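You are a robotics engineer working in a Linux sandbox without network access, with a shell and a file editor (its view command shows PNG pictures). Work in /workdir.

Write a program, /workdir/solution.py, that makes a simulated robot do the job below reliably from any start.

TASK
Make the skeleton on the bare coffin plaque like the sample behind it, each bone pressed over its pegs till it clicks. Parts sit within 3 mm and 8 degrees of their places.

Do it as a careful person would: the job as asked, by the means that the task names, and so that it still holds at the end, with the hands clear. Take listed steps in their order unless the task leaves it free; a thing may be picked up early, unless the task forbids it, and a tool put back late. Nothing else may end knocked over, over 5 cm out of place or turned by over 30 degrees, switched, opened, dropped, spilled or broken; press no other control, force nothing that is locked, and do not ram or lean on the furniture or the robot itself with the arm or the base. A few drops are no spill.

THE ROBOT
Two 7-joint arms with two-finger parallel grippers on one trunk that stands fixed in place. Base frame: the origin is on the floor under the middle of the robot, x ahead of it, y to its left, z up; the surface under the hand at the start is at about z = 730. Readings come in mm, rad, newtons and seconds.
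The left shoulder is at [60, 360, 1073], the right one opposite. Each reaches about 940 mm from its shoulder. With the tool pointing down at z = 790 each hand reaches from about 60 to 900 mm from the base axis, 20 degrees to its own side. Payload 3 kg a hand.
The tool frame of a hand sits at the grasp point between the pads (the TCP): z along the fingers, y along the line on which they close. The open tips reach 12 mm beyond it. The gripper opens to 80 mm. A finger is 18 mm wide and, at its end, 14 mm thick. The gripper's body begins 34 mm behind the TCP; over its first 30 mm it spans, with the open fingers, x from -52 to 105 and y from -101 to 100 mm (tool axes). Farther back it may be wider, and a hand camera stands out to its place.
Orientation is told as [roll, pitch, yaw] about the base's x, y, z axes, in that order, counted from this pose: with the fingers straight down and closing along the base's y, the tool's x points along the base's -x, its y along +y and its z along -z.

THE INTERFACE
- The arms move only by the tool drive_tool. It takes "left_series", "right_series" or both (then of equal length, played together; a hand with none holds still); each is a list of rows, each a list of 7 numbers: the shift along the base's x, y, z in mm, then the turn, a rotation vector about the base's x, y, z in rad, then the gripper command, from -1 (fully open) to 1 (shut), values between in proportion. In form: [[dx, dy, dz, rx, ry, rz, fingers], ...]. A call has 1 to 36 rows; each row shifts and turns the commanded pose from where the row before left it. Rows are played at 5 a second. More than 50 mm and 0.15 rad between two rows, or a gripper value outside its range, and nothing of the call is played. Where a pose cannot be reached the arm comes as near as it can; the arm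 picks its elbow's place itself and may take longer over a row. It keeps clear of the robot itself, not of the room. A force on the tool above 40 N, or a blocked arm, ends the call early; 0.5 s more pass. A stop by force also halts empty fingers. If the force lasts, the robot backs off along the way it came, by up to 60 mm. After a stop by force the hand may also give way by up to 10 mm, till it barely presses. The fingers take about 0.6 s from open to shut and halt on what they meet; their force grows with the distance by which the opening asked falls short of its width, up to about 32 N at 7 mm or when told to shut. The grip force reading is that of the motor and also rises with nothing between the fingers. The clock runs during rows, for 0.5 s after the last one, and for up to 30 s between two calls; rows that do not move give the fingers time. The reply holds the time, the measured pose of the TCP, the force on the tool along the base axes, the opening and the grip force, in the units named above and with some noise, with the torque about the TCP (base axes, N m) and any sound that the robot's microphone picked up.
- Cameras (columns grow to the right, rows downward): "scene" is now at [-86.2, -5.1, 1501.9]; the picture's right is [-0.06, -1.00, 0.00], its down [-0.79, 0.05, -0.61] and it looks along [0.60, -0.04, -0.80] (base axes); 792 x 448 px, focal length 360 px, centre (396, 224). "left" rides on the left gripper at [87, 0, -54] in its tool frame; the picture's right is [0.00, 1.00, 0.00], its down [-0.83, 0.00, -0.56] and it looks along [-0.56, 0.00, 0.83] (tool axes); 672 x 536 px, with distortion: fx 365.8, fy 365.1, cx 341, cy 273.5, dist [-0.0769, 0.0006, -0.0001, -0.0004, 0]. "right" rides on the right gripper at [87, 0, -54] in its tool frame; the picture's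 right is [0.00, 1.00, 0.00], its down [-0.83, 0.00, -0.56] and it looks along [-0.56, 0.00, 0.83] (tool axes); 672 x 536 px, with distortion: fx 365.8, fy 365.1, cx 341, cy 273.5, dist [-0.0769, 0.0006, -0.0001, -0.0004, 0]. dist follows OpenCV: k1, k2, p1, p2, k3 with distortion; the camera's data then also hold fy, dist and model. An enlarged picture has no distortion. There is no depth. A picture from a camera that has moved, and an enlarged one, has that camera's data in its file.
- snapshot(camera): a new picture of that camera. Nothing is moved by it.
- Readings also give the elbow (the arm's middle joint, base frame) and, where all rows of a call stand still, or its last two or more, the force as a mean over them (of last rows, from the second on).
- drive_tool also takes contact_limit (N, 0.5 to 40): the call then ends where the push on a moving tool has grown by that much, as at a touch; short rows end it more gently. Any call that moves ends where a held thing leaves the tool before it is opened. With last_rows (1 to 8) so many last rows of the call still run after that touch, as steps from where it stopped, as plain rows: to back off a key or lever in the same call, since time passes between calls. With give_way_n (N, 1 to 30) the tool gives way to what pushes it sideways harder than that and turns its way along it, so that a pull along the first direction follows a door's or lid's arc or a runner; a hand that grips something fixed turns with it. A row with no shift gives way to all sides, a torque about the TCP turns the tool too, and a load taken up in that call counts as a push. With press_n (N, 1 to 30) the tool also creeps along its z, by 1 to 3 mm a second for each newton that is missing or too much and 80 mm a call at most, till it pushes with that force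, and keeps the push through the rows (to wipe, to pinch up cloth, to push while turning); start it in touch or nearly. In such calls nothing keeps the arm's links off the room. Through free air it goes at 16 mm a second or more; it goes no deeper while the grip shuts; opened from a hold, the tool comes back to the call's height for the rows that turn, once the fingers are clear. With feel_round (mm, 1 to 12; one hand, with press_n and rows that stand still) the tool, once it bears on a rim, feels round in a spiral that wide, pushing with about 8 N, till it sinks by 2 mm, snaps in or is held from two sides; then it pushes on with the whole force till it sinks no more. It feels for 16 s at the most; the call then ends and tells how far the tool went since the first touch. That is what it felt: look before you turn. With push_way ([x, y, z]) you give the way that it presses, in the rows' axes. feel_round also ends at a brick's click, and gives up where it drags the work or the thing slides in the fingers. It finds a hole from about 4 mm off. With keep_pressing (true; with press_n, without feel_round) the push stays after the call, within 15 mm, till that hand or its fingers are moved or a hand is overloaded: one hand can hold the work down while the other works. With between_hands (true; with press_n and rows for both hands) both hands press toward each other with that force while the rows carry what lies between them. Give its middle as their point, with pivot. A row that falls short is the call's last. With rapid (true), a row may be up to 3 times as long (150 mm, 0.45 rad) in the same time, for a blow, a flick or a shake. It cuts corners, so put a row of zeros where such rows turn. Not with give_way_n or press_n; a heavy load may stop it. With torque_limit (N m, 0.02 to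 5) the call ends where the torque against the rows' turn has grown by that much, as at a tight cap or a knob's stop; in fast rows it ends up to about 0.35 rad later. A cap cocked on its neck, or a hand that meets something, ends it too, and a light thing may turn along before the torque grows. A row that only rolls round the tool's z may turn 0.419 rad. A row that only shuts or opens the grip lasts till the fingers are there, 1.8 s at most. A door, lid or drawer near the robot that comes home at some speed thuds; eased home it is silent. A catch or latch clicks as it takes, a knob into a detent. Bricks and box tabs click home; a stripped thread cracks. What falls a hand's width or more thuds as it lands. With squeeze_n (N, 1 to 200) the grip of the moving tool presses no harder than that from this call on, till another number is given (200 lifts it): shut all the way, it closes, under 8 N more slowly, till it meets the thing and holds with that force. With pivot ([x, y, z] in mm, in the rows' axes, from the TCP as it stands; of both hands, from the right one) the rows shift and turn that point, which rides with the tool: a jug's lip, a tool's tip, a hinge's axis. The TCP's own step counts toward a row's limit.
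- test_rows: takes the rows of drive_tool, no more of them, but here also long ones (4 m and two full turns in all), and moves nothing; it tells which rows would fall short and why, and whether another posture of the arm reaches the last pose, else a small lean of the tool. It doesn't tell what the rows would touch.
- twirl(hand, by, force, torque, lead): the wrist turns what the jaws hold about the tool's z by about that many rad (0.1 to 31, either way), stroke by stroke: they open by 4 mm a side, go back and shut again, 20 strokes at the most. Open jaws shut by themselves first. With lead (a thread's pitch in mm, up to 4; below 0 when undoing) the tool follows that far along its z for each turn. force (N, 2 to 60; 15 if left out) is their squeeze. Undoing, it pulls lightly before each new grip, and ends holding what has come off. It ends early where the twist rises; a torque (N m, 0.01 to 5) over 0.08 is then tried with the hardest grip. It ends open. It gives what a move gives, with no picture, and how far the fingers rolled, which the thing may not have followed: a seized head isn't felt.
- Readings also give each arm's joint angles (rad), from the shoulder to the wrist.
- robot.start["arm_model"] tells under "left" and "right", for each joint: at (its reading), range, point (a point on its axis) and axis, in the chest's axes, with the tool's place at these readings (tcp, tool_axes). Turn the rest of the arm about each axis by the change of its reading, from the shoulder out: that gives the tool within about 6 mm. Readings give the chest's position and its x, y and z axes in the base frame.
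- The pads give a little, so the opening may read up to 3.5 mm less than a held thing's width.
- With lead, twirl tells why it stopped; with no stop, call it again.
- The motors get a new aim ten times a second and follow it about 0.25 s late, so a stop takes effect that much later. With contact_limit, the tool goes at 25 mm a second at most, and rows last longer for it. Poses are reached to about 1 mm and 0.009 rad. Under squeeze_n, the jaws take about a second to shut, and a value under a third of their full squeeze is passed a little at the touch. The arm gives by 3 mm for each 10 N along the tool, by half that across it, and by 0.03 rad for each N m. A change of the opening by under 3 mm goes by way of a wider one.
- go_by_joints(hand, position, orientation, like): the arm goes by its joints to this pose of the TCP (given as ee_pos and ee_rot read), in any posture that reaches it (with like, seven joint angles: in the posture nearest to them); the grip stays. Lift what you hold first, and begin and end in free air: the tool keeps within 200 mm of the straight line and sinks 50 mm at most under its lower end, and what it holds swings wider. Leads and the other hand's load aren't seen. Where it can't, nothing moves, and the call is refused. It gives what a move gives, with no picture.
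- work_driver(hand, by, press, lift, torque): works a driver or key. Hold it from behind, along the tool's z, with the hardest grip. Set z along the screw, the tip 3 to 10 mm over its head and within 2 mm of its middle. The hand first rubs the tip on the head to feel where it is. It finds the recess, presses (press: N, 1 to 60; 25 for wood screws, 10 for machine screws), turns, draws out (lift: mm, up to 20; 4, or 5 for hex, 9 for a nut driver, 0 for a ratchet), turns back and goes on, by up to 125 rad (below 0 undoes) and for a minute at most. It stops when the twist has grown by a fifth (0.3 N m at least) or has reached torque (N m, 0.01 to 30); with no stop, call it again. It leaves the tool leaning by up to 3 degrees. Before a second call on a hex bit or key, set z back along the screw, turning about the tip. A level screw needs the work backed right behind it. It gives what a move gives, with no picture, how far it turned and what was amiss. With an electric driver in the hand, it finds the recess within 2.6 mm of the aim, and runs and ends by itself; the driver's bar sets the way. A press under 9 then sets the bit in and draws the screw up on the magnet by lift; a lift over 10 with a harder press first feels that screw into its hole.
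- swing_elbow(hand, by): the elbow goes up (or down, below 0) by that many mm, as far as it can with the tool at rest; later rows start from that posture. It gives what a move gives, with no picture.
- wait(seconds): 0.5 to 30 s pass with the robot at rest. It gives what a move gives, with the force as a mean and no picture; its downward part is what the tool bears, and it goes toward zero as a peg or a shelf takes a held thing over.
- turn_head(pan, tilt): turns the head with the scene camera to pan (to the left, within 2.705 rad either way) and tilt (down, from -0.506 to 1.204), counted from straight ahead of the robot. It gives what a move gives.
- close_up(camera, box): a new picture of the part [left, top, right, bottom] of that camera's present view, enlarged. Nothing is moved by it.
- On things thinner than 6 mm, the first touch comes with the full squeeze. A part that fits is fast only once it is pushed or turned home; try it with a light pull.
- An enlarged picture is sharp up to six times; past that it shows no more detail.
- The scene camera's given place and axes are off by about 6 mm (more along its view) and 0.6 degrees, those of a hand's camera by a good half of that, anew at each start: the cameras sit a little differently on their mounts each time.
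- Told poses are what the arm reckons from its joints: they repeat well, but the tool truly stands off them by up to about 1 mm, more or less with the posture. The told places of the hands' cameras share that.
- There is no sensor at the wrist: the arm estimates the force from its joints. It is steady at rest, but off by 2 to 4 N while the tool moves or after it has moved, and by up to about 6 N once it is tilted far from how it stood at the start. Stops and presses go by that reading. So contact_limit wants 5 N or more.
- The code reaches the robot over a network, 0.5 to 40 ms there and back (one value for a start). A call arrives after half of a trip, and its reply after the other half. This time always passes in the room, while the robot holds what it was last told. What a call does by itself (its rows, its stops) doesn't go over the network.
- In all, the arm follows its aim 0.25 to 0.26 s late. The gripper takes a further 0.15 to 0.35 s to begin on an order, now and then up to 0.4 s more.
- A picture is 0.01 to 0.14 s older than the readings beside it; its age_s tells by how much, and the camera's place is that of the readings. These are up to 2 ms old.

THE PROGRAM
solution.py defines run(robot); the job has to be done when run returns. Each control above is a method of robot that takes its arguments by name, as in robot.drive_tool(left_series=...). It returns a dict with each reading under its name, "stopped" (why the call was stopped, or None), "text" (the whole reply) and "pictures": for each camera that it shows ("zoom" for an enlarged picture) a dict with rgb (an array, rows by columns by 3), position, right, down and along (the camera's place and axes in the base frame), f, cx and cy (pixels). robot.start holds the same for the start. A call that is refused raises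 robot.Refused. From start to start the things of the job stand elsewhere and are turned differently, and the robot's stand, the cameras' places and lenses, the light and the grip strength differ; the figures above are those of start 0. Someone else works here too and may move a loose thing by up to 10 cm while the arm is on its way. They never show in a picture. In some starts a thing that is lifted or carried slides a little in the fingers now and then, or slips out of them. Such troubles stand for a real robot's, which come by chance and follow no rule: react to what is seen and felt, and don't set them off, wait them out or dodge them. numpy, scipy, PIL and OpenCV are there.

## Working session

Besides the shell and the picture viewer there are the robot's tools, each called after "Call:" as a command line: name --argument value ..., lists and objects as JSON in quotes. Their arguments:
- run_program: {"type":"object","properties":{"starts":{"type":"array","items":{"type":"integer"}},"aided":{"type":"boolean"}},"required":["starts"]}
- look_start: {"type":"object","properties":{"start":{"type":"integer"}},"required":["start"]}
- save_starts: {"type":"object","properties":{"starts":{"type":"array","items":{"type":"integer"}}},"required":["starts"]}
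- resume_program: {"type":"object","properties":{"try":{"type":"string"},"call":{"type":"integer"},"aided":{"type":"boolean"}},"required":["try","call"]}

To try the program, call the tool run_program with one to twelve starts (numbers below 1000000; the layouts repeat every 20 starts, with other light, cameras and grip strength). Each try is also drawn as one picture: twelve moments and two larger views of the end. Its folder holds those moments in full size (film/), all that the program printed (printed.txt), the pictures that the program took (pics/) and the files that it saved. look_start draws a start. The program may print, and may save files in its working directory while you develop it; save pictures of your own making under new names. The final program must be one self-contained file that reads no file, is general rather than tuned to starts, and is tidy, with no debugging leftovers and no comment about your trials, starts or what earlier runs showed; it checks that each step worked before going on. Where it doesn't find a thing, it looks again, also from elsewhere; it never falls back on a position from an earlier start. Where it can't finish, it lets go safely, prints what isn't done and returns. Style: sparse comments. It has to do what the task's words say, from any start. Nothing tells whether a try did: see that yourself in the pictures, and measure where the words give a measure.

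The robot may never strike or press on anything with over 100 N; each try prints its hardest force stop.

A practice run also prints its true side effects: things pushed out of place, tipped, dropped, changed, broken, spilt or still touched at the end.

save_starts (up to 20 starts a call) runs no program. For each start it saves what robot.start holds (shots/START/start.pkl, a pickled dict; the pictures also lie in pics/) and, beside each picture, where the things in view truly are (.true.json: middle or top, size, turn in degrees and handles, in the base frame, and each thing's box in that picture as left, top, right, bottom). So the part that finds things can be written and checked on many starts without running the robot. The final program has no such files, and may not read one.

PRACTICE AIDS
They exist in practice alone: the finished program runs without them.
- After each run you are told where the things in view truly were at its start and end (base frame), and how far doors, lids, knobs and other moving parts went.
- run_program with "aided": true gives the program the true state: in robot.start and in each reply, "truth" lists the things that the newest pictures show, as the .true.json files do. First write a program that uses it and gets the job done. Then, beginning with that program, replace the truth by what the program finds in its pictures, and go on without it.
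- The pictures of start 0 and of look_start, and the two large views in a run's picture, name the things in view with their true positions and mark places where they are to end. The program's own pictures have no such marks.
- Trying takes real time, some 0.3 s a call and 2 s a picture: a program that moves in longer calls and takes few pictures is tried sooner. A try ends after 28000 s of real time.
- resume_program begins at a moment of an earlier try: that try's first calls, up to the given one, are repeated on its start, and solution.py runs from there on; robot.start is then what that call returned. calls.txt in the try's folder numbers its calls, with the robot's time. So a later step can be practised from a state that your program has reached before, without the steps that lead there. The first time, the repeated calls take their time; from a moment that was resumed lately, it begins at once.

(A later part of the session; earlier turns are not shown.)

```bash
cd /workdir && sed -n 420,900p solution.py
```

```text
                      np.r_[np.zeros(6), plaque[:3, 3], heading(plaque)]).x
    return twist(x[:6]), frame(x[6:9], x[9]), np.linalg.norm(misses(x)) / np.sqrt(len(views))


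def detect_bones(picture, kinds, middle, half, level):
    """Bones lying at about this level within half of middle, as (kind, fit), the surest first.
    Each dark spot is tried as a hole of each kind, at every turn."""
    axis = np.arange(-half - 50, half + 50, 0.5)
    points = at_height(lattice(axis + middle[0], axis + middle[1]), level + THICK)
    tone, seen = picture.warp(picture.channels['tone'], points), picture.shows(points)
    slopes = np.stack(np.gradient(cv2.GaussianBlur(tone, (0, 0), 1.4)), -1)
    slopes *= (seen / (np.linalg.norm(slopes, axis=-1) + 0.015))[..., None]
    radius = np.linalg.norm(lattice(*[np.arange(-9, 9.5, 0.5)] * 2), axis=-1)
    turns = circle(90)
    spins = np.stack([turns, turns[:, ::-1] * [-1, 1]], 1)
    guesses = []
    for kind in kinds:
        core, ring = radius < kind.spot - 0.3, np.abs(radius - kind.spot - 1.2) < 0.8
        darkness = cv2.filter2D(tone, -1, ring / ring.sum() - core / core.sum()) * seen
        spots = np.argwhere((darkness == maximum_filter(darkness, 11)) & (darkness > 0.15))
        spots = spots[((spots > 100) & (spots < len(axis) - 100)).all(1)]
        spots = spots[np.argsort(-darkness[spots[:, 0], spots[:, 1]])[:70]]
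        outline = np.vstack([kind.rim[::2], kind.marks[::3]])[:, :2]
        normals = np.vstack([kind.rim_normals[::2], kind.mark_normals[::3]])[:, :2] @ spins
        for hole in kind.holes:
            offsets = np.round((outline - hole) @ spins * 2).astype(int)
            for spot in spots:
                cells = np.clip(offsets + spot, 0, len(axis) - 1)
                agreement = -(slopes[cells[..., 0], cells[..., 1]] * normals).sum(-1).mean(1)
                best = agreement.argmax()
                if agreement[best] > 0.33:
                    place = points[spot[0], spot[1], :2] - hole @ spins[best]
                    guesses.append((agreement[best], kind, frame((*place, level), best * 4 * DEG)))
    found = []
    for _, kind, guess in sorted(guesses, key=lambda g: -g[0])[:60]:
        if all(apart(guess, fit.pose) > 20 or (fit.score < 0.8 and other is not kind) for other, fit in found):
            fit = Fit([picture], kind, guess, (5, 5, 6, 2, 2, 5), 2.0)
            if fit.score > 0.55 and fit.count > 0.6 * (len(kind.rim) + len(kind.marks)):
                found.append((kind, fit))
    found.sort(key=lambda item: -item[1].score)
    return [item for i, item in enumerate(found) if all(apart(item[1].pose, f.pose) > 20 for _, f in found[:i])]


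def marked_side_up(pictures, kind, pose, expected=UP):
    """Of a pose and its reverse, the one that puts the bone's marks where the pictures show them.
    Where they show none, the one whose face is nearer to the expected way."""
    def support(option):
        total = 0.01 * option[:3, 2] @ expected
        for picture in pictures:
            if len(kind.ink) and unit(apply(inverse(option), picture.eye))[2] > 0.3:
                ink, blank = (picture.warp(picture.channels['tone'], apply(option, points)[None])
                              for points in (kind.ink, kind.blank))
                total += np.median(blank) - ink.mean() - 0.1
        return total

    return max((pose, pose @ REVERSE), key=support)


def fill_volume(kind, grid, volume, eyes):
    """Distinct poses in which the bone explains the most of a volume's evidence, by a random search."""
    random = np.random.default_rng(0)
    body, origin, pitch = kind.body - kind.middle, grid[0, 0, 0], grid[1, 1, 1] - grid[0, 0, 0]
    sights = unit(eyes - grid.mean((0, 1, 2)))
    areas = np.r_[np.ptp(kind.rim, axis=0)[1::-1] * THICK, kind.mask.sum() / kind.SCALE ** 2]

    def worth(poses):
        cells = np.moveaxis((apply_each(poses, body) - origin) / pitch, -1, 0)
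        shown = (np.abs(sights @ poses[:, :3, :3]) @ areas).mean(1)
        return map_coordinates(volume, cells, order=1, cval=-1).mean(1) * shown

    smooth = gaussian_filter(volume, 3 / pitch)
    places = random.choice(grid[smooth >= smooth.max() - 0.35], 3000)
    poses = twist(np.c_[places, Rotation.from_quat(random.normal(size=(3000, 4))).as_rotvec()])
    scores = worth(poses)
    for step, keep in zip(np.geomspace(1, 0.06, 70), np.geomspace(3000, 60, 70).astype(int)):
        trials = poses @ twist(random.normal(size=(len(poses), 6)) * [5, 5, 5, .4, .4, .4] * step)
        values = worth(trials)
        poses[values > scores] = trials[values > scores]
        scores = np.maximum(scores, values)
        best = np.argsort(-scores)[:keep]
        poses, scores = poses[best], scores[best]
    distinct = []
    for pose in poses[scores > 0] @ frame(-kind.middle):
        if all(kind.contains(apply(inverse(other) @ pose, kind.body)).mean() < 0.85 for other in distinct):
            distinct.append(pose)
    return distinct[:5]


# ---------------------------------------------------------------- the room

def hand_points(gap):
    """Points on the hand that could touch something; the body's are given some room."""
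    fingers = [lattice(np.linspace(-9, 9, 5), side * (gap / 2 + np.array([0, 5, 10, 15])), [-12]) for side in (1, -1)]
    fingers += [lattice([-9, 9], side * (gap / 2 + np.array([0, 7, 15])), [-6, 0, 8]) for side in (1, -1)]
    body = [lattice([-36, 0, 36], np.linspace(-108, 108, 13), [32]),
            lattice([-38, 38], np.linspace(-108, 108, 7), [65, 100]),
            lattice([54], [-25, 0, 25], [48, 90]),
            lattice([-118, -97, -76], [-20, 0, 20], [48, 90])]
    wrist = [at_height(circle(12) * radius, z) for radius, z in ((90, 115), (90, 160), (70, 210), (65, 270))]
    return np.vstack([part.reshape(-1, 3) for part in fingers + body + wrist])


class Ground:
    """A height map of the work place, 1 mm a cell. Until it is surveyed, all of it counts as high."""
    ORIGIN, SIZE = np.array([0, -900]), (1400, 1800)

    def __init__(self):
        self.level = TABLE + BOARD
        self.fixed = np.full(self.SIZE, self.level + 110, np.float32)
        self.mat = np.zeros(self.SIZE, np.uint8)
        self.heights = self.fixed
        self.sample = None

    def cells(self, points):
        cells = np.clip(np.round(points[..., :2] - self.ORIGIN).astype(int), 0, np.array(self.SIZE) - 1)
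        return cells[..., 0], cells[..., 1]

    def paint(self, image, points, value):
        cv2.fillPoly(image, [np.stack(self.cells(points)[::-1], 1).astype(np.int32)], float(value))

    def add_sample(self, place):
        """place: on the mat under the middle of the leaning sample."""
        self.sample = place
        steps = [(-112, 95, 12)] + [(x, np.interp(x, (-100, 30), (70, 95)), np.clip((x + 105) * np.tan(SAMPLE_RISE), 40, 300))
                                    for x in range(-112, 92, 2)]
        for x, y, height in steps:
            self.paint(self.fixed, apply(place, [(x, -y, 0), (x, y, 0), (95, y, 0), (95, -y, 0)]), self.level + height)

    def survey(self, pictures, plaque, bones):
        """Finds the mat, and bounds the things around it: a point is free if in some picture
        nothing but plain mat or table lies behind it."""
        step = 5
        grid = lattice(*[np.arange(0, n, step) + o + step // 2 for n, o in zip(self.SIZE, self.ORIGIN)])
        rises = np.arange(0, 160, 10)
        free = np.zeros((len(rises),) + grid.shape[:2], bool)
        mat = np.zeros(grid.shape[:2], bool)
        beside = apply(plaque, at_height(lattice(np.arange(-150, 151, 10), [-130, -110, 110, 130]), -PLATE))
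        for picture in pictures:
            logs = np.log(cv2.GaussianBlur(picture.rgb, (0, 0), 1.2) + 12)
            blueness = logs[..., 2] - logs[..., 0]
            known = picture.shows(beside)
            blue = np.median(picture.warp(blueness, beside)[known]) if known.any() else 0.2
            rough = np.hypot(*np.gradient(logs, axis=(0, 1))).max(-1) > 0.02
            _, labels, stats, _ = cv2.connectedComponentsWithStats((~rough & (blueness > blue - 0.65)).astype(np.uint8))
            plain = (labels > 0) & (stats[labels, cv2.CC_STAT_AREA] > 4000)
            points = at_height(grid, self.level)
            mat |= (picture.warp(np.float32(plain & (blueness > blue - 0.13)), points) > 0.5) & picture.shows(points)
            for i, rise in enumerate(rises):
                points = at_height(grid, self.level + rise)
                free[i] |= (picture.warp(np.float32(plain), points) > 0.9) & picture.shows(points)
        top = np.where(free.any(0), rises[free.argmax(0)], 300).astype(np.float32)
        top = cv2.dilate(np.where(top > 0, top, -BOARD), disc(1))
        self.fixed = np.kron(self.level + top, np.ones((step, step))).astype(np.float32)
        for bone in bones:
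            around = apply(bone.pose, at_height(circle(24) * 62, 0))
            self.paint(self.fixed, around, self.level - BOARD)
        mat = cv2.morphologyEx(mat.astype(np.uint8), cv2.MORPH_OPEN, disc(3)) > 0
        mat &= np.linalg.norm(grid - plaque[:2, 3], axis=-1) < 600
        middle, size, turn = cv2.minAreaRect(np.vstack([grid[mat], beside.reshape(-1, 3)[:, :2]]).astype(np.float32))
        self.paint(self.mat, cv2.boxPoints((middle, size, turn)), 1)
        self.paint(self.fixed, cv2.boxPoints((middle, np.add(size, 60), turn)), self.level)
        self.fixed[:self.mat.any(1).argmax() + 10] = self.level
        self.add_sample(self.sample)

    def furnish(self, plaque, filled, bones):
        self.heights = self.fixed.copy()
        face = plaque[2, 3]
        self.paint(self.heights, apply(plaque, CORNERS * [1.03, 1.07, 1]), face)
        for seat in SEATS:
            if seat in filled:
                self.paint(self.heights, apply(plaque @ seat.pose, seat.kind.rim), face + THICK)
            else:
                for hole in seat.kind.holes:
                    self.paint(self.heights, apply(plaque @ seat.pose, at_height(hole + circle(8) * 3, 0)), face + PEG)
        for bone in bones:
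            rim = bone.kind.rim + 2 * bone.kind.rim_normals
            corners = apply(bone.pose, np.vstack([rim, at_height(rim, THICK)]))
            hull = cv2.convexHull(corners[:, :2].astype(np.float32))[:, 0]
            self.paint(self.heights, hull, corners[:, 2].max())

    def overlap(self, poses, points):
        """How deep the lowest of the hand's points lies in the map, for each pose."""
        world = apply_each(poses, points)
        return np.maximum((self.heights[self.cells(world)] - world[..., 2]).max(-1), 0)

    def free_spots(self, room=50, pitch=30):
        flat = (self.mat > 0) & (self.heights < self.level + 1)
        clear = cv2.distanceTransform(flat.astype(np.uint8), cv2.DIST_L2, 5) > room
        return at_height(np.argwhere(clear[::pitch, ::pitch]) * pitch + self.ORIGIN, self.level)


# ---------------------------------------------------------------- the arms

NEVER = 1000.0


def interpolate(a, b, stride, extra_turns=0):
    """The poses after a, up to b, one for each row."""
    start, end = (Rotation.from_matrix(p[:3, :3]).as_euler('xyz') for p in (a, b))
    turn = wrap(end - start) + [0, 0, 2 * np.pi * extra_turns]
    shift = b[:3, 3] - a[:3, 3]
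    count = int(max(np.linalg.norm(shift) / stride, np.linalg.norm(turn) / 0.125)) + 1
    return [frame(a[:3, 3] + t * shift, *(start + t * turn)[::-1]) for t in np.arange(1, count + 1) / count]


class Link:
    """Passes calls on to the robot, and counts the bones that were heard to click home and stay so."""

    def __init__(self, robot):
        self.robot, self.clicks = robot, 0

    def call(self, control, **arguments):
        reply = getattr(self.robot, control)(**arguments)
        for line in reply['text'].split('\n'):
            if line.startswith('heard'):
                self.clicks += len(re.findall(r'\b(?:snap|click)', line)) - len(re.findall(r'\bpop', line))
        return reply


class Arm:
    def __init__(self, link, name):
        robot, self.link, self.name = link.robot, link, name
        self.side = 1 if name == 'left' else -1
        self.shoulder = np.add(robot.start['chest position'], robot.start['arm_model'][name]['point'][0])
        self.rest = frame((self.shoulder[0] + 350, self.shoulder[1] + 120 * self.side, TABLE + 260))
        self.mount = np.eye(4)
        self.opening = 80.0
        self.read(robot.start)

    def read(self, reply):
        self.pose = frame(reply[self.name + '_ee_pos'], *reply[self.name + '_ee_rot'][::-1])
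        self.gap = reply[self.name + '_finger_gap']
        self.force = np.array(reply[self.name + '_force'])

    def posture(self, poses):
        """For an elbow-up arm: a cost that grows toward its limits, and the last joint's angle."""
        along = -poses[..., :3, 2]
        flange = poses[..., :3, 3] - 207 * along - self.shoulder
        forearm = flange
        for _ in range(6):
            offset = unit(forearm - dot(forearm, along)[..., None] * along)
            wrist = flange - 88 * offset
            span, outward = np.linalg.norm(wrist, axis=-1), unit(wrist * [1, 1, 0])
            fold = np.arccos(np.clip((span ** 2 + 392.8 ** 2 - 326.6 ** 2) / (2 * 392.8 * span), -1, 1))
            slope = (np.arcsin(wrist[..., 2] / span) - fold - 0.21)[..., None]
            forearm = np.cos(slope) * outward + np.sin(slope) * [0, 0, 1]
        bend = np.arccos(np.clip(dot(forearm, along), -1, 1))
        roll = np.arccos(np.clip(dot(np.cross(offset, along), np.cross([0, 0, 1], outward)), -1, 1))
        last = wrap(self.side * np.arctan2(-dot(offset, poses[..., :3, 1]), dot(offset, poses[..., :3, 0])) + 0.79)
        cost = sum(np.maximum(excess, 0) ** 2 for excess in (
            (span - 675) / 20, (340 - span) / 40, (0.45 - bend) / 0.15, (roll - 1.0) / 0.25, (np.abs(last) - 2.3) / 0.15,
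            (-self.side * poses[..., 1, 3] - 170) / 30))
        return cost + NEVER * ((span > 715) | (span < 200) | (np.abs(last) > 2.68) | (roll > 1.9)), last

    def rows(self, path, start):
        grip = float(np.clip(1 - self.opening / 40, -1, 1))
        return [(b[:3, 3] - a[:3, 3]).tolist() + Rotation.from_matrix(b[:3, :3] @ a[:3, :3].T).as_rotvec().tolist()
                + [grip] for a, b in zip([start] + path, path)]

    def can_follow(self, path):
        rows = self.rows(path[::-(len(path) // 36 + 1)][::-1], self.pose)
        try:
            return 'fall short' not in self.link.call('test_rows', **{self.name + '_series': rows})['text']
        except self.link.robot.Refused:
            return False

    def follow(self, path, still=1, **options):
        """Drives through the poses; tells whether the arm got through without a stop."""
        rows = self.rows(path + [path[-1]] * still, self.pose)
        for i in range(0, len(rows), 36):
            reply = self.link.call('drive_tool', **{self.name + '_series': rows[i:i + 36]}, **options)
            self.read(reply)
            if reply['stopped']:
                return False
        return True

    def move(self, goal, stride=30, still=1, **options):
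        return self.follow(interpolate(self.pose, goal, stride), still, **options)

    def rise(self, by):
        return self.move(shifted(self.pose, z=by), 15)

    def set_fingers(self, opening, still=3):
        self.opening = min(opening, 80)
        self.follow([self.pose], still)

    def grasp(self, width):
        """Meets the bone lightly, so that it centres itself, before the full squeeze."""
        self.set_fingers(width - 2, 1)
        self.set_fingers(0, 2)

    def picture(self, zoom=1.0, row=268):
        half_width, half_height = 336 / zoom, 268 / zoom
        row = np.clip(row, half_height, 536 - half_height)
        box = [round(v) for v in (336 - half_width, row - half_height, 336 + half_width, row + half_height)]
        return Picture(self.link.call('close_up', camera=self.name, box=box)['pictures']['zoom'], self)

    def bearing(self, point):
        return np.arctan2(point[1] - self.shoulder[1], point[0] - self.shoulder[0])


def viewpoint(target, distance, yaw, lean):
    """The hand's pose whose camera looks at target from this distance."""
    return frame(target, yaw, lean) @ frame(np.array([-0.562, 0, 0.827]) * distance + [87, 0, -54])


def tips_at(point, yaw, lean):
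    """The hand's pose whose fingers have their lowest edge at point."""
    return frame(point, yaw, lean) @ frame((-9 * np.sign(lean), 0, 12))


def hold_pose(pose, grip, flip, lean):
    """The hand's pose in the frame of a bone that lies at pose. For a bone that lies flat, the
    lowest edge of the fingers is just off the ground."""
    line = pose @ frame((grip.x, 0, THICK / 2), grip.turn * DEG, roll=grip.roll * DEG) @ frame(yaw=flip * np.pi)
    x, y, z = line[:3, 1]
    upright = frame(line[:3, 3], np.arctan2(-x, y), roll=np.clip(z, -0.15, 0.15))
    rise = 12 * np.cos(lean) + 9 * abs(np.sin(lean)) + TIP_GAP + grip.lift - THICK / 2
    return inverse(pose) @ upright @ frame((grip.back * np.sin(lean), 0, rise), pitch=lean)


# ---------------------------------------------------------------- the job

SURE = 0.7
TOO_TIGHT = 200.0


class GiveUp(Exception):
    pass


class Bone:
    """A loose bone. flat: it lies face up on the mat or the table, clear of other things."""

    def __init__(self, kind, pose, score=1.0, flat=True):
        self.kind, self.pose, self.score, self.flat = kind, pose, score, flat
        self.reachable = True


# hold: the hand in the bone's frame. goal: the bone's pose on the mat, or its turn on the seat.
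Plan = namedtuple('Plan', 'cost key arm hold width opening goal to_seat')


class Job:
    def __init__(self, robot):
        self.link = Link(robot)
        self.arms = [Arm(self.link, 'left'), Arm(self.link, 'right')]
        self.ground = Ground()
        self.plaque = None
        self.bones, self.filled, self.unclicked = [], [], []
        self.held, self.grip_gap = None, 0.0
        self.lost, self.dropped = None, set()

    # ---- getting about

    def route(self, arm, start, goal, opening):
        """Paths from start to goal with their costs, the best first."""
        points = hand_points(opening)
        if self.held:
            points = np.vstack([points, apply(self.held.pose, self.held.kind.corners[::7])])
        stride = 30 if self.held else 40
        top = max(start[2, 3], goal[2, 3])
        middle = (start[:3, 3] + goal[:3, 3]) / 2
        inward = unit((arm.rest[:3, 3] - middle) * [1, 0.3, 0])
        ways = []
        for lift, back in product((0, 50, 130), (0, 80, 180)):
            via = [shifted(p, *(inward * back + [0, 0, (top + lift - p[2, 3]) * (lift > 0)])) for p in (start, goal)]
            raised = [shifted(p, z=v[2, 3] - p[2, 3]) for p, v in zip((start, goal), via)]
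            stops = [start, raised[0], *via, raised[1], goal]
            for extra_turns in (0, 1, -1):
                path = []
                for i, (a, b) in enumerate(zip(stops, stops[1:])):
                    if i == 2 or not np.allclose(a, b):
                        path += interpolate(a, b, stride, extra_turns * (i == 2))
                cost, last = arm.posture(np.array([start] + path))
                if np.abs(np.diff(last)).max() < 2:
                    depth = self.ground.overlap(np.array(path), points).max()
                    ways.append((cost[1:].max() + 10 * depth + 0.1 * len(path) + 0.03 * lift * bool(self.held), path))
        return sorted(ways, key=lambda way: way[0])

    def way(self, arm, goal, worst=NEVER):
        """The best path to goal that the arm can follow, or None."""
        self.ground.furnish(self.plaque, self.filled, self.bones)
        ways = self.route(arm, arm.pose, goal, arm.gap if self.held else arm.opening)
        return next((path for cost, path in ways[:6] if cost < worst and arm.can_follow(path)), None)

    def travel(self, arm, goal):
        for other in self.arms:
            if other is not arm and apart(other.pose, other.rest) > 30:
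                self.park(other)
        path = self.way(arm, goal)
        if path is None and not self.held and apart(arm.pose, arm.rest) > 30 and arm.posture(goal)[0] < NEVER:
            self.park(arm)
            path = self.way(arm, goal)
        return path is not None and arm.follow(path) and np.linalg.norm(arm.pose[:3, 3] - goal[:3, 3]) < 8

    def park(self, arm):
        path = self.way(arm, arm.rest, np.inf)
        if path is None or not arm.follow(path):
            arm.rise(max(arm.rest[2, 3] - arm.pose[2, 3], 10))
            with suppress(self.link.robot.Refused):
                arm.read(self.link.call('go_by_joints', hand=arm.name, position=arm.rest[:3, 3].tolist(),
                                        orientation=[0, 0, 0]))

    def look(self, arm, target, distance, turn=0.0, leans=(30, 20, 10, 0, -10), zoom=1.0):
        """A picture of target from as near to above as the arm can get, or None."""
        self.ground.furnish(self.plaque, self.filled, self.bones)
        bearing = arm.bearing(target)
        options = list(product(range(len(leans)), range(0, 301, 25)))
        poses = np.array([shifted(viewpoint(target, distance, bearing + turn * DEG * arm.side, leans[i] * DEG),
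                                  -back * np.cos(bearing), -back * np.sin(bearing)) for i, back in options])
        costs = arm.posture(poses)[0] + 10 * self.ground.overlap(poses, hand_points(80)) + np.dot(options, [0.6, 0.02])
        arm.opening = 0 if self.held else 80
        if any(self.travel(arm, poses[i]) for i in np.argsort(costs)[:3]):
            return arm.picture(zoom)
        return None

    def nearer_arm(self, point):
        return min(self.arms, key=lambda arm: np.linalg.norm(arm.shoulder[:2] - point[:2]))

    # ---- finding things

    def find_plaque(self):
        for arm in self.arms:
            arm.move(arm.rest, 40)
        for arm, (x, y, turn, lean) in product(self.arms, [(400, 80, 0, 0), (450, 200, 0, -15), (350, 0, 0, 20)]):
            arm.move(frame((x, y * arm.side, TABLE + 290), turn, lean * DEG), 40)
            fit = self.search_plaque(arm.picture(), frame((650, 0, self.ground.level + PLATE)), 400)
            if fit:
                self.plaque = frame(fit.pose[:3, 3] * [1, 1, 0] + [0, 0, self.ground.level + PLATE], heading(fit.pose))
                return arm
            arm.move(arm.rest, 40)
        raise GiveUp('the plaque was not found')

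    def search_plaque(self, picture, near, half, spread=(10, 10, 10, 1, 1, 4)):
        """The best fit of the plaque within half of near, tried at the heights that spread allows."""
        matches = [match_border(picture, shifted(near, z=z), (half, half), np.arange(-180, 180, 4) * DEG)
                   for z in np.arange(-1, 1.1, 0.5) * spread[2]]
        fits = [Fit([picture], Plaque(self.filled), pose, spread, 8) for match, pose in matches if match > 0.15]
        return max((fit for fit in fits if fit.score > 0.3), key=lambda fit: fit.score, default=None)

    def find_sample(self, arm):
        middle = apply(self.plaque, [300, 0, 143])
        for distance, turn in ((440, 0), (500, 15), (500, -15)):
            arm.move(viewpoint(middle, distance, turn * DEG, -30 * DEG), 40)
            picture = arm.picture(1.3)
            match, pose = max((match_border(picture, frame(middle + [x, 0, 0], pitch=-SAMPLE_RISE), (6, 150), [0])
                               for x in range(-120, 121, 8)), key=lambda found: found[0])
            if match > 0.15:
                self.ground.add_sample(frame((*pose[:2, 3], self.ground.level)))
                return
        raise GiveUp('the sample was not found')

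    def touch(self, arm, point, limit):
        """Lowers the shut fingers on point until they bear on something; the height of that, or None."""
        self.ground.furnish(self.plaque, self.filled, self.bones)
        options = list(product(range(0, 360, 30), (0, 12, -12, 24, -24)))
        poses = np.array([tips_at(point, yaw * DEG, lean * DEG) for yaw, lean in options])
        costs = arm.posture(poses)[0] + 10 * self.ground.overlap(shifted(poses, z=3), hand_points(0)) + [
            0.1 * abs(lean) + abs(wrap(yaw * DEG - heading(arm.pose))) for yaw, lean in options]
        arm.opening = 0
        for pose in poses[np.argsort(costs)[:4]]:
            if self.travel(arm, shifted(pose, z=35)):
                met = not (arm.move(shifted(pose, z=9), 4, 0, contact_limit=limit)
                           and arm.move(shifted(pose, z=-9), 1.5, contact_limit=limit))
                height = apply(arm.pose, [[9, 0, -12], [-9, 0, -12]])[:, 2].min()
                arm.rise(35)
                return height if met else None
        return None

    def calibrate(self, arm):
        """Finds how the camera sits on its mount, from views of the plaque at several turns of the hand
        and from a touch on its face."""
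        marks = np.vstack([CORNERS] + [apply(seat.pose, at_height(seat.kind.holes, PEG)) for seat in SEATS])
        for swing in (0, 12, -12, 24):
            views = []
            for turn, lean, distance in ((-160, 20, 260), (-80, 28, 260), (0, 33, 270), (60, 28, 260), (0, 5, 230)):
                picture = self.look(arm, apply(self.plaque, [-30, 0, 0]), distance, turn + swing, (lean,), 1.15)
                fit = picture and self.search_plaque(picture, self.plaque, 130)
                if fit:
                    seen = marks[picture.shows(apply(fit.pose, marks))]
```

```bash
cd /workdir && sed -n 900,1432p solution.py | head -c 29500
```

```text
                    seen = marks[picture.shows(apply(fit.pose, marks))]
                    views.append((picture.told, seen, apply(inverse(picture.camera) @ fit.pose, seen)))
                    self.plaque = frame((*fit.pose[:2, 3], self.plaque[2, 3]), heading(fit.pose))
            if len(views) < 4:
                continue
            if fit_mount(views, self.plaque, 3.0)[2] > 1.2:
                views = min(combinations(views, 4), key=lambda some: fit_mount(some, self.plaque, 3.0)[2])
            mount, plaque, miss = fit_mount(views, self.plaque, 3.0)
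            if miss < 1.2:
                self.plaque, self.ground.level = plaque, plaque[2, 3] - PLATE
                face = self.touch(arm, apply(plaque, [-22.5, 0, 0]), 6)
                if face is not None and abs(face - plaque[2, 3]) < 5:
                    arm.mount, self.plaque, _ = fit_mount(views, shifted(plaque, z=face - plaque[2, 3]), 0.01)
                    self.ground.level = face - PLATE
                    return
        raise GiveUp(f'the {arm.name} camera could not be calibrated')

    def laid(self, pose):
        """The pose laid flat on the mat, or on the table if it is beside the mat."""
        on_mat = self.ground.mat[self.ground.cells(pose[:3, 3])] or pose[2, 3] > self.ground.level - 0.7 * BOARD
        return frame((*pose[:2, 3], self.ground.level - BOARD * (not on_mat)), heading(pose))

    def lies_clear(self, bone):
        points = apply(bone.pose, bone.kind.body)
        return not (within_border(apply(inverse(self.plaque), points), 5).any() or any(
            other.kind.contains(apply(inverse(other.pose), points), 10).mean() > 0.05
            for other in self.bones if other is not bone))

    def lose(self, bone):
        self.bones = [other for other in self.bones if other is not bone]
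        self.lost = bone

    def note_bones(self, picture, middle, half):
        """Enters the bones that the picture shows lying flat around middle, off the plaque."""
        for kind, fit in detect_bones(picture, KINDS, middle, half, self.ground.level):
            at_sample = np.abs(apply(inverse(self.ground.sample), fit.pose[:3, 3])[:2]).max() < 105
            if at_sample or within_border(apply(inverse(self.plaque), fit.pose[None, :3, 3]), 5).any():
                continue
            pose = Fit([picture], kind, self.laid(fit.pose), (8, 8, .1, .1, .1, 5), 5).pose
            same = [bone for bone in self.bones if apart(bone.pose, pose) < 20]
            if all(fit.score > bone.score for bone in same):
                self.bones = [bone for bone in self.bones if bone not in same] + [Bone(kind, pose, fit.score)]

    def scan(self, arm, target, distance, turn=0.0, zoom=1.2):
        picture = self.look(arm, target, distance, turn, zoom=zoom)
        if picture:
            self.note_bones(picture, target, distance * 0.8)
        return picture

    def survey(self, first):
        pictures = []
        for arm in sorted(self.arms, key=lambda arm: arm is not first):
            self.calibrate(arm)
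            for x, y, distance, zoom in ((-80, 250, 290, 1.15), (120, 250, 290, 1.15), (20, 430, 370, 1.0)):
                pictures.append(self.scan(arm, apply(self.plaque, [x, y * arm.side, 0]), distance, zoom=zoom))
        self.ground.survey([picture for picture in pictures if picture], self.plaque, self.bones)

    def stray_map(self, picture):
        """For each pixel: 1 where it shows bone that isn't accounted for, 0 on known bones, -1 off any."""
        self.ground.furnish(self.plaque, self.filled, self.bones)
        spots = self.ground.free_spots(10, 12)
        spots = spots[picture.shows(spots)][None]
        if not spots.size:
            return np.zeros(picture.rgb.shape[:2], np.float32)
        tone, orange = (image - np.median(picture.warp(image, spots)) for image in picture.channels.values())
        signs = np.where(orange < 0.6, np.clip(tone / 0.2 - 1.3, -1, 1), -1).astype(np.float32)
        signs = cv2.morphologyEx(cv2.morphologyEx(signs, cv2.MORPH_OPEN, disc(2)), cv2.MORPH_CLOSE, disc(3))
        known = [(seat.kind, self.plaque @ seat.pose) for seat in self.filled]
        known += [(bone.kind, bone.pose) for bone in self.bones if bone.score > SURE]
        covered = np.zeros(signs.shape, np.uint8)
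        for (kind, pose), z in product(known, np.linspace(0, THICK, 5)):
            outline = picture.project(apply(pose, at_height(kind.rim + kind.rim_normals, z)))
            cv2.fillPoly(covered, [np.clip(outline, -9999, 9999).astype(np.int32)], 1)
        outlines = cv2.findContours(np.uint8((signs > 0) > covered), cv2.RETR_EXTERNAL, cv2.CHAIN_APPROX_NONE)[0]
        enclosed = cv2.drawContours(np.zeros_like(covered), outlines, -1, 1, -1)
        return np.where(covered, 0, np.where(enclosed & (signs < 0), 0.4, signs)).astype(np.float32)

    def strays(self, picture, near):
        """Places on the mat or the plaque where the picture shows bone that isn't accounted for."""
        points = at_height(lattice(*[np.arange(-180, 181)] * 2) + near[:2], self.ground.level + 14)
        beneath = points + (points - picture.eye) * 14 / (picture.eye[2] - points[..., 2:])
        open_mat = cv2.erode(self.ground.mat & (self.ground.fixed < self.ground.level + 1), disc(8))
        stray = (picture.warp(self.stray_map(picture), points) > 0.5) & picture.shows(points)
        stray = stray & open_mat[self.ground.cells(points)] & open_mat[self.ground.cells(beneath)]
        stray = cv2.morphologyEx(stray, cv2.MORPH_OPEN, disc(1))
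        count, labels = cv2.connectedComponents(cv2.dilate(stray, disc(6)))
        patches = [points[(labels == i) & (stray > 0)] for i in range(1, count)]
        patches.sort(key=lambda patch: -len(patch) / (60 + np.linalg.norm(patch.mean(0) - near)))
        return [patch.mean(0) for patch in patches[:3] if len(patch) > 40]

    def examine(self, kind, place, expected=UP):
        """Finds how a bone lies at this place, whichever way up, from several sides."""
        arm = self.nearer_arm(place)
        pictures = [self.look(arm, place, 190, turn, leans, 1.5) for turn, leans in (
            (0, (30, 20, 10)), (55, (0, 10, -10)), (-55, (0, 10, -10)), (-160, (5, 15, 25)))]
        pictures = [picture for picture in pictures if picture]
        if len(pictures) < 2:
            return False
        grid = lattice(np.arange(-66, 67, 1.5), np.arange(-66, 67, 1.5), np.arange(-19.5, 60, 1.5)) + place
        rows = grid.reshape(len(grid), -1, 3)
        volume = np.mean([p.warp(self.stray_map(p), rows) * p.shows(rows) for p in pictures], 0).reshape(grid.shape[:3])
        self.ground.furnish(self.plaque, self.filled, [])
        volume[grid[..., 2] < np.minimum(self.ground.heights[self.ground.cells(grid)], self.plaque[2, 3]) - 3] = -1
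        fits = [Fit(pictures, kind, marked_side_up(pictures, kind, pose), (3, 3, 3, 8, 8, 8), 3)
                for pose in fill_volume(kind, grid, volume, np.array([p.eye for p in pictures]))]
        fit = max((fit for fit in fits if fit.count > 2 * len(kind.rim)), key=lambda fit: fit.score, default=None)
        if fit is None or fit.score < 0.45:
            return False
        bone = Bone(kind, marked_side_up(pictures, kind, fit.pose, expected))
        self.bones = [other for other in self.bones if other.score > SURE or apart(other.pose, bone.pose) > 25]
        bone.flat = tilt(bone.pose) < 5 * DEG and bone.pose[2, 3] < self.ground.level + 3 and self.lies_clear(bone)
        if bone.flat:
            bone.pose = self.laid(bone.pose)
        self.bones.append(bone)
        return True

    def known(self, kind):
        return [bone for bone in self.bones if bone.kind is kind and bone.reachable]

    def loose_bone(self, seat):
        """A loose bone for the seat, from its own side if there are two; looks about if one is missing."""
        needed = sum(other.kind is seat.kind and other not in self.filled for other in SEATS)
        needed -= sum(bone.kind is seat.kind and bone.flat and not bone.reachable for bone in self.bones)
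        if needed <= 0:
            return None
        if len(self.known(seat.kind)) < needed:
            self.refind_plaque(self.nearer_arm(self.plaque[:3, 3]))
        spots = []
        if self.lost:
            place = at_height(apply(self.lost.pose, seat.kind.middle), self.ground.level + THICK)
            spots += [(place, 240, 0), (place, 300, -60)]
            if tilt(self.lost.pose) > 45 * DEG:
                self.examine(seat.kind, place, self.lost.pose[:3, 2])
            self.lost = None
        spots += [(apply(self.plaque, [x, y, 0]), 260, turn) for turn in (0, -50)
                  for y in (0, 220, -220, 400, -400) for x in (-110, 90)]
        tried = []
        while True:
            known = self.known(seat.kind)
            if len(known) >= needed or (known and len(spots) < 18):
                side = self.plaque @ seat.pose @ frame((0, 5 * seat.pose[1, 3], 0))
                return min(known, key=lambda bone: apart(bone.pose, side) + NEVER * bone.flat)
            if not spots:
                return None
            target, distance, turn = spots.pop(0)
            picture = self.scan(self.nearer_arm(target), target, distance, turn)
            for place in self.strays(picture, target) if picture else []:
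                missing = sum(bone.score > SURE for bone in self.known(seat.kind)) < needed
                if missing and sum(np.linalg.norm(place - old) < 15 for old in tried) < 2:
                    tried.append(place)
                    self.examine(seat.kind, place)

    def track_plaque(self, picture, covered=None):
        fit = Fit([picture], Plaque(self.filled, covered), self.flat_plaque(), (2, 2, 0.6, 0.2, 0.2, 1), 3.5)
        if fit.score < 0.55:
            return False
        self.plaque = fit.pose
        return True

    def refind_plaque(self, arm):
        for distance, turn in ((280, 0), (350, -50), (350, 40)):
            picture = self.look(arm, self.plaque[:3, 3], distance, turn)
            fit = picture and self.search_plaque(picture, self.flat_plaque(), 200, (10, 10, 0.7, 0.25, 0.25, 4))
            if fit:
                self.plaque = fit.pose
                return True
        return False

    def flat_plaque(self):
        return frame((*self.plaque[:2, 3], self.ground.level + PLATE), heading(self.plaque))

    # ---- planning

    def effort(self, arm, poses, opening):
        return (np.maximum(arm.posture(poses)[0], arm.posture(shifted(poses, z=HOVER))[0])
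                + 10 * self.ground.overlap(poses, hand_points(opening)))

    def pickups(self, bone, grips, leans, banned):
        """Ways to take the bone from where it lies, as plans without a goal."""
        for arm, grip, flip, (lean, dislike), room in product(self.arms, grips, (0, 1), leans.items(), (18, 8)):
            key, hold = (arm.name, grip, flip, lean), hold_pose(bone.pose, grip, flip, lean * DEG)
            x, y, z = apply(inverse(hold), bone.kind.corners).T
            width = grip.width if bone.flat else 2 * np.abs(y[(np.abs(x) < 9) & (z > -12)]).max(initial=grip.width / 2)
            opening = min(width + room, 80)
            askew = 1 - abs(frame(yaw=grip.turn * DEG, roll=grip.roll * DEG)[:3, 1] @ hold[:3, 1])
            cost = self.effort(arm, bone.pose @ hold, opening) + dislike + 2 * (room < 10) + 0.03 * abs(grip.turn)
            yield Plan(cost + 150 * askew + 15 * banned.count(key), key, arm, hold, width, opening, None, False)

    def rightings(self, bone, banned):
        """Ways to move a tumbled bone to a free spot, turned as far toward face up as one grip allows."""
        leans = {-25: 1, -15: 0.5, 0: 0, 15: 0, 30: 0, 42: 1, 50: 2}
        options = []
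        grips = bone.kind.grips + [bone.kind.face_grip]
        for plan in sorted(self.pickups(bone, grips, leans, banned), key=lambda plan: plan.cost)[:70]:
            tilts, rolls, heights = bone.kind.rests(plan.hold)
            for lean in [*leans, 56, 60]:
                hand = frame(pitch=lean * DEG)
                pose = hand @ inverse(plan.hold)
                drop = max(bone.kind.bottom(pose) - apply(hand, hand_points(plan.width))[:, 2].min() + 1, 0)
                pose = shifted(pose, *-at_height(apply(pose, bone.kind.middle), bone.kind.bottom(pose) - drop))
                outcome = 0.3 * max(tilts[lean - 4], tilts[lean + 4]) + 0.15 * rolls[lean] + 0.3 * heights[lean]
                options.append((plan.cost + drop + outcome, plan, pose))
        spots = self.ground.free_spots(60)
        spots = spots[np.argsort(np.linalg.norm(spots - bone.pose[:3, 3], axis=1))[:60:3]]
        spots = np.array([frame(spot, turn * DEG) for spot in spots for turn in range(0, 360, 30)]).reshape(-1, 4, 4)
        plans = []
        for cost, plan, pose in sorted(options, key=lambda option: option[0])[:40 * bool(len(spots))]:
            hands, grasp = spots @ pose @ plan.hold, bone.pose @ plan.hold
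            costs = self.effort(plan.arm, hands, plan.width + 12) - dot(hands[:, :3, 1], grasp[:3, 1])
            costs += 0.005 * np.linalg.norm(hands[:, :3, 3] - grasp[:3, 3], axis=1)
            plans.append(plan._replace(cost=cost + costs.min(), goal=spots[costs.argmin()] @ pose))
        return sorted(plans, key=lambda plan: plan.cost)

    def plans(self, bone, seat, banned, detours):
        """The bone goes straight to its seat, or by way of a free spot from which it can be taken well."""
        self.ground.furnish(self.plaque, self.filled, [other for other in self.bones if other is not bone])
        if not bone.flat:
            return self.rightings(bone, banned)
        direct, placings = [], []
        for plan in self.pickups(bone, bone.kind.seat_grips, {30: 0, 22: 1.5, 15: 3.5, 37: 2}, banned):
            for turn in [np.eye(4), frame(yaw=np.pi)][:1 + bone.kind.reversible]:
                cost = self.effort(plan.arm, self.flat_plaque() @ seat.pose @ turn @ plan.hold, plan.width + 6)
                direct.append(plan._replace(cost=plan.cost + cost, goal=turn, to_seat=True))
                placings.append((cost + abs(plan.key[3] - 30) / 5 + 15 * banned.count(plan.key), plan))
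        direct.sort(key=lambda plan: plan.cost)
        if direct[0].cost < 5:
            return direct
        spots = np.array([frame(spot, turn * DEG) for spot in self.ground.free_spots()
                          for turn in range(0, 360, 30)]).reshape(-1, 4, 4)
        onward = np.full(len(spots), NEVER)
        for cost, plan in sorted(placings, key=lambda item: item[0])[:12:2]:
            onward = np.minimum(onward, cost + self.effort(plan.arm, spots @ plan.hold, plan.width + 18))
        onward += 0.003 * np.linalg.norm(spots[:, :2, 3] - (self.plaque @ seat.pose)[:2, 3], axis=1)
        leans = {15: 0, 0: 0.5, 30: 0.5, -10: 2, 38: 2, 45: 4}
        fetches = []
        for plan in sorted(self.pickups(bone, bone.kind.grips, leans, banned), key=lambda plan: plan.cost)[:10]:
            costs = onward + self.effort(plan.arm, spots @ plan.hold, plan.width + 12)
            costs += 0.004 * np.linalg.norm(spots[:, :2, 3] - bone.pose[:2, 3], axis=1)
            costs += 0.5 * np.arccos(np.clip(dot(spots[:, :3, 0], bone.pose[:3, 0]), -1, 1))
            if len(costs):
                fetches.append(plan._replace(cost=plan.cost + costs.min() + 5 + 4 * detours, goal=spots[costs.argmin()]))
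        return sorted(direct + fetches, key=lambda plan: plan.cost)

    def landing(self, plan, seat):
        return self.plaque @ seat.pose @ plan.goal if plan.to_seat else plan.goal

    def carried(self, kind, pose, hold):
        """The hand's pose that holds a bone at carrying height over this pose."""
        return shifted(pose @ hold, z=max(self.ground.level + CARRY - kind.bottom(pose), 18))

    def rehearse(self, plan, bone, seat):
        """Whether the arm, now over the bone, can follow the rest of the plan."""
        ends = [bone.pose, self.landing(plan, seat)]
        ways = self.route(plan.arm, *[self.carried(bone.kind, end, plan.hold) for end in ends], plan.width)
        return any(cost < NEVER and plan.arm.can_follow([ends[0] @ plan.hold] + path + [ends[1] @ plan.hold])
                   for cost, path in ways[:3])

    # ---- handling

    def sight(self, arm, bone):
        """Measures the bone from close by; tells whether it still lies where and how it was known to."""
        picture, kind, before = arm.picture(1.5), bone.kind, bone.pose
        if not bone.flat:
            if Fit([picture], kind, before, (1, 1, 1, 2, 2, 2), 2).score > 0.3:
                return True
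            self.lose(bone)
            return False
        found = [fit for _, fit in detect_bones(picture, [kind], before[:2, 3], 110, before[2, 3])
                 if all(apart(other.pose, fit.pose) > 15 for other in self.bones if other is not bone)
                 and all(apart(self.plaque @ seat.pose, fit.pose) > 12 for seat in self.filled)]
        if not found:
            self.lose(bone)
            return False
        pose = min(found, key=lambda fit: apart(fit.pose, before)).pose
        if kind.reversible and pose[:2, 0] @ before[:2, 0] < 0:
            pose = pose @ frame(yaw=np.pi)
        fit = Fit([picture], kind, self.laid(pose), (3, 3, .05, .05, .05, 3), 2.5)
        bone.pose = marked_side_up([picture], kind, fit.pose)
        if fit.score < 0.55 or tilt(bone.pose) > 5 * DEG or not self.lies_clear(bone):
            bone.flat, bone.score = False, 0.0
            self.examine(kind, apply(bone.pose, kind.middle))
            return False
        change = untwist(inverse(before) @ bone.pose)
        return np.linalg.norm(change[:3]) < 7 and np.linalg.norm(change[3:]) < 7 * DEG

    def view_held(self, arm, picture, spread):
        """Fits the held bone in the picture; tells whether it is seen between the fingers."""
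        kind, guess = self.held.kind, arm.pose @ self.held.pose
        fit = Fit([picture], kind, guess, spread, 2.5)
        if fit.score < 0.6:
            guesses = [arm.pose @ frame(pitch=pitch * DEG) @ self.held.pose @ frame((x, 0, z), yaw * DEG)
                       for x, z, pitch, yaw in [(0, 0, 0, 0), (4, 0, 0, 0), (-4, 0, 0, 0), (0, -4, 0, 0), (0, 0, 12, 0),
                                                (0, 0, -12, 0), (0, 0, 0, 10), (0, 0, 0, -10)]]
            fits = [Fit([picture], kind, guess, (4, 2, 3, 3, 10, 8), 3) for guess in guesses]
            fit = max([fit] + [other for other in fits if other.score > fit.score + 0.08], key=lambda fit: fit.score)
        if fit.score > 0.4:
            self.held.pose = inverse(arm.pose) @ fit.pose
        return fit.score > 0.4

    def pick(self, plan, bone):
        arm, grasp = plan.arm, bone.pose @ plan.hold
        if arm.move(shifted(grasp, z=16), 15, 0) and arm.move(grasp, 4, contact_limit=9):
            arm.grasp(plan.width)
            self.held, self.grip_gap = Bone(bone.kind, inverse(arm.pose) @ bone.pose, flat=bone.flat), arm.gap
            gripped = -4 < arm.gap - plan.width < 5 if bone.flat else arm.gap > 5
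            if gripped and (not bone.flat or self.view_held(arm, arm.picture(1.3, 536), (2, 2, .2, .4, .4, 4))):
                self.bones.remove(bone)
                return arm.move(self.carried(bone.kind, bone.pose, inverse(self.held.pose)), 10) or self.abort(arm, plan.width)
            self.held = None
            arm.set_fingers(plan.opening)
        arm.move(shifted(grasp, z=HOVER), 15)
        return False

    def holding(self, arm):
        return self.held is not None and arm.gap > 0.6 * self.grip_gap

    def let_go(self, arm, opening):
        """Opens the fingers and draws back. A bone that wasn't left lying flat has to be found anew."""
        bone = Bone(self.held.kind, arm.pose @ self.held.pose)
        if self.held.flat and tilt(bone.pose) < 8 * DEG and bone.pose[2, 3] < self.ground.level + 4:
            self.bones.append(Bone(bone.kind, self.laid(bone.pose)))
        else:
            self.lose(bone)
        self.held = None
        arm.set_fingers(opening)
        arm.rise(HOVER)

    def abort(self, arm, width):
        """After a mishap on the way: puts the bone down on the mat, or notes that it is lost."""
        if self.holding(arm):
            self.ground.furnish(self.plaque, self.filled, self.bones)
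            now = arm.pose @ self.held.pose
            below = at_height(now[:3, 3], self.held.kind.bottom(now))
            spots = np.array([shifted(now, *(spot - below)) for spot in self.ground.free_spots()]).reshape(-1, 4, 4)
            costs = self.effort(arm, spots @ inverse(self.held.pose), width + 12)
            for i in np.argsort(costs + 0.02 * np.linalg.norm(spots[:, :2, 3] - now[:2, 3], axis=1))[:4]:
                if self.holding(arm) and self.put_down(arm, spots[i], width):
                    return False
        if self.holding(arm):
            height = self.held.kind.bottom(arm.pose @ self.held.pose) - self.ground.level
            arm.move(shifted(arm.pose, z=-height), 3, contact_limit=6)
        self.dropped.add(self.held.kind)
        self.let_go(arm, width + 8)
        return False

    def put_down(self, arm, spot, width):
        if not self.travel(arm, self.carried(self.held.kind, spot, inverse(self.held.pose))) or not self.holding(arm):
            return False
        if self.held.flat:
            self.view_held(arm, arm.picture(1.3, 536), (1, 1, 1, 1, 3, 2))
        release = spot @ inverse(self.held.pose)
        arm.move(shifted(release, z=12), 10, 0)
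        arm.move(shifted(release, z=-0.5), 3, contact_limit=7)
        self.let_go(arm, width + 12)
        return True

    def aim(self, plan, seat):
        """The hand's pose that seats the held bone, from one picture of both; None if either isn't seen."""
        arm = plan.arm
        picture = arm.picture(1.15, 536)
        if self.holding(arm) and self.view_held(arm, picture, (1, 1, .4, .5, 1, 2)) and self.track_plaque(picture, seat):
            return self.landing(plan, seat) @ inverse(self.held.pose)
        return None

    def press_on(self, plan, seat):
        """Brings the held bone over its pegs and presses it home, or else puts it aside."""
        arm, clicks = plan.arm, self.link.clicks
        for attempt in range(5):
            over = self.carried(seat.kind, self.landing(plan, seat), inverse(self.held.pose))
            if not (self.travel(arm, over) and self.holding(arm)):
                break
            goal = self.aim(plan, seat)
            if goal is not None:
                arm.move(shifted(goal, z=PEG + 4.5), 5)
                goal = self.aim(plan, seat)
            if goal is None:
                arm.rise(max(over[2, 3] - arm.pose[2, 3], 1))
                if not self.holding(arm) or not self.refind_plaque(arm):
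                    break
                continue
            arm.move(shifted(goal, z=PEG + 2), 2)
            arm.move(shifted(goal, z=3), 1.5, 3)
            if arm.pose[2, 3] - goal[2, 3] > 5.5 and attempt >= 1:
                arm.follow([arm.pose], 2, press_n=10, push_way=[0, 0, -1], feel_round=3)
            if arm.pose[2, 3] - goal[2, 3] <= 5.5 or self.link.clicks > clicks:
                self.push_home(arm, goal, seat, plan.width, clicks)
                return
            arm.rise(18)
            if attempt == 1:
                self.refind_plaque(arm)
        self.abort(arm, plan.width)

    def push_home(self, arm, goal, seat, width, clicks):
        if self.link.clicks == clicks:
            arm.move(shifted(arm.pose, z=min(goal[2, 3] - arm.pose[2, 3], 0) - 2), 1.5, 2)
        for _ in range(3):
            if self.link.clicks == clicks and arm.force[2] < 12:
                arm.move(shifted(arm.pose, z=-1.5), 1, 2)
        if arm.force[2] > 12:
            arm.move(shifted(arm.pose, z=(arm.force[2] - 8) / 4), 3, 0)
        self.let_go(arm, width + 6)
        picture = arm.picture(1.3)
        self.track_plaque(picture, seat)
        if self.link.clicks > clicks or self.sits(picture, seat):
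            self.accept(arm, seat, self.link.clicks > clicks)

    def accept(self, arm, seat, clicked):
        """Enters a bone that is on its pegs. One without marks that has been dropped and won't click
        lies face down, and has to come off again."""
        self.filled.append(seat)
        self.lost = None
        if not clicked:
            self.unclicked.append(seat)
            self.push_in(arm, seat)
        if seat in self.unclicked and seat.kind in self.dropped and not len(seat.kind.ink):
            self.filled.remove(seat)
            self.unclicked.remove(seat)
            self.bones.append(Bone(seat.kind, self.flat_plaque() @ seat.pose @ REVERSE, flat=False))

    def push_in(self, arm, seat):
        """Pushes a bone that is on its pegs the last of the way with the fingertips."""
        for x, limit in ((0, 8), (0.7, 12), (-0.7, 12)):
            clicks = self.link.clicks
            self.touch(arm, apply(self.plaque @ seat.pose, at_height(x * seat.kind.holes[0], THICK)), limit)
            if self.link.clicks > clicks and seat in self.unclicked:
                self.unclicked.remove(seat)
            if seat not in self.unclicked:
                return

    def sits(self, picture, seat):
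        place = self.plaque @ seat.pose
        fit = Fit([picture], seat.kind, place, (2, 2, 2, 1, 1, 3), 2.5)
        miss = untwist(inverse(place) @ fit.pose)
        return fit.score > 0.55 and np.hypot(*miss[:2]) < 2 and miss[2] < 3 and abs(miss[5]) < 4 * DEG

    def fell_into_place(self, bone):
        """Takes a tumbled bone that lies on its pegs as set, and pushes it home."""
        for seat in SEATS:
            miss = inverse(self.plaque @ seat.pose) @ bone.pose
            square = min(abs(miss[0, 0]) if seat.kind.reversible else miss[0, 0], miss[2, 2]) > np.cos(7 * DEG)
            on_pegs = square and np.hypot(*miss[:2, 3]) < 2 and miss[2, 3] < 5
            if on_pegs and seat.kind is bone.kind and seat not in self.filled:
                self.bones.remove(bone)
                clicked = self.link.clicks > len(self.filled) - len(self.unclicked)
                self.accept(self.nearer_arm(bone.pose[:3, 3]), seat, clicked)
                return True
        return False

    def fill(self, seat):
        banned, detours, self.lost = [], 0, None
        for _ in range(25):
            bone = None if seat in self.filled else self.loose_bone(seat)
            if bone is None:
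                return
            if self.fell_into_place(bone):
                continue
            plans = self.plans(bone, seat, banned, detours)
            if not plans or plans[0].cost > TOO_TIGHT:
                bone.reachable = False
                continue
            plan, arm = plans[0], plans[0].arm
            arm.opening = plan.opening
            if not self.travel(arm, shifted(bone.pose @ plan.hold, z=HOVER)):
                banned.append(plan.key)
            elif not self.sight(arm, bone):
                continue
            elif not self.rehearse(plan, bone, seat):
                banned.append(plan.key)
            elif not self.pick(plan, bone):
                if bone in self.bones and self.sight(arm, bone):
                    banned.append(plan.key)
            elif plan.to_seat:
                self.press_on(plan, seat)
            elif self.put_down(arm, plan.goal, plan.width):
                detours += bone.flat
            else:
                self.abort(arm, plan.width)

    def inspect(self):
        """Looks the finished skeleton over, and strikes out the seats whose bones aren't in place."""
        good = set()
        for x, turn in ((-80, 0), (70, 0), (-80, -50), (70, -50)):
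            target = apply(self.plaque, [x, 0, 0])
            arm = self.nearer_arm(target)
            picture = self.look(arm, target, 220, turn, zoom=1.25)
            if picture and self.track_plaque(picture):
                good |= {seat for seat in self.filled if self.sits(picture, seat)}
            else:
                self.refind_plaque(arm)
            if good >= set(self.filled):
                break
        self.filled = [seat for seat in self.filled if seat in good]

    def prepare(self):
        first = self.find_plaque()
        self.find_sample(first)
        self.survey(first)

    def assemble(self):
        for _ in range(3):
            self.bones = [bone for bone in self.bones if bone.reachable]
            for seat in SEATS:
                self.fill(seat)
            self.inspect()
            for seat in sorted(self.filled, key=lambda seat: seat not in self.unclicked):
                if seat in self.unclicked or self.link.clicks < len(self.filled) - len(self.unclicked):
                    self.push_in(self.nearer_arm(apply(self.plaque, seat.pose[:3, 3])), seat)
            if len(self.filled) == len(SEATS):
                return

    def finish(self):
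        for arm in self.arms:
            if self.held and arm.opening == 0 and self.holding(arm):
                self.abort(arm, self.grip_gap)
            if self.plaque is not None and apart(arm.pose, arm.rest) > 30:
                self.park(arm)
        missing = [seat.name for seat in SEATS if seat not in self.filled]
        if missing:
            print('Not done, missing from the plaque: ' + ', '.join(missing))
        if self.link.clicks < len(self.filled):
            print('Not done, not heard to click: ' + (', '.join(seat.name for seat in self.unclicked) or 'a bone'))
        elif not missing:
            print('All bones clicked home
```

```bash
cd /workdir && cp solution.py dev/final_031.py && tail -n 22 solution.py
```

```text
        for arm in self.arms:
            if self.held and arm.opening == 0 and self.holding(arm):
                self.abort(arm, self.grip_gap)
            if self.plaque is not None and apart(arm.pose, arm.rest) > 30:
                self.park(arm)
        missing = [seat.name for seat in SEATS if seat not in self.filled]
        if missing:
            print('Not done, missing from the plaque: ' + ', '.join(missing))
        if self.link.clicks < len(self.filled):
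            print('Not done, not heard to click: ' + (', '.join(seat.name for seat in self.unclicked) or 'a bone'))
        elif not missing:
            print('All bones clicked home and were seen in place.')


def run(robot):
    job = Job(robot)
    try:
        job.prepare()
        job.assemble()
    except (GiveUp, robot.Refused) as reason:
        print('Stopped:', reason)
    job.finish()
```

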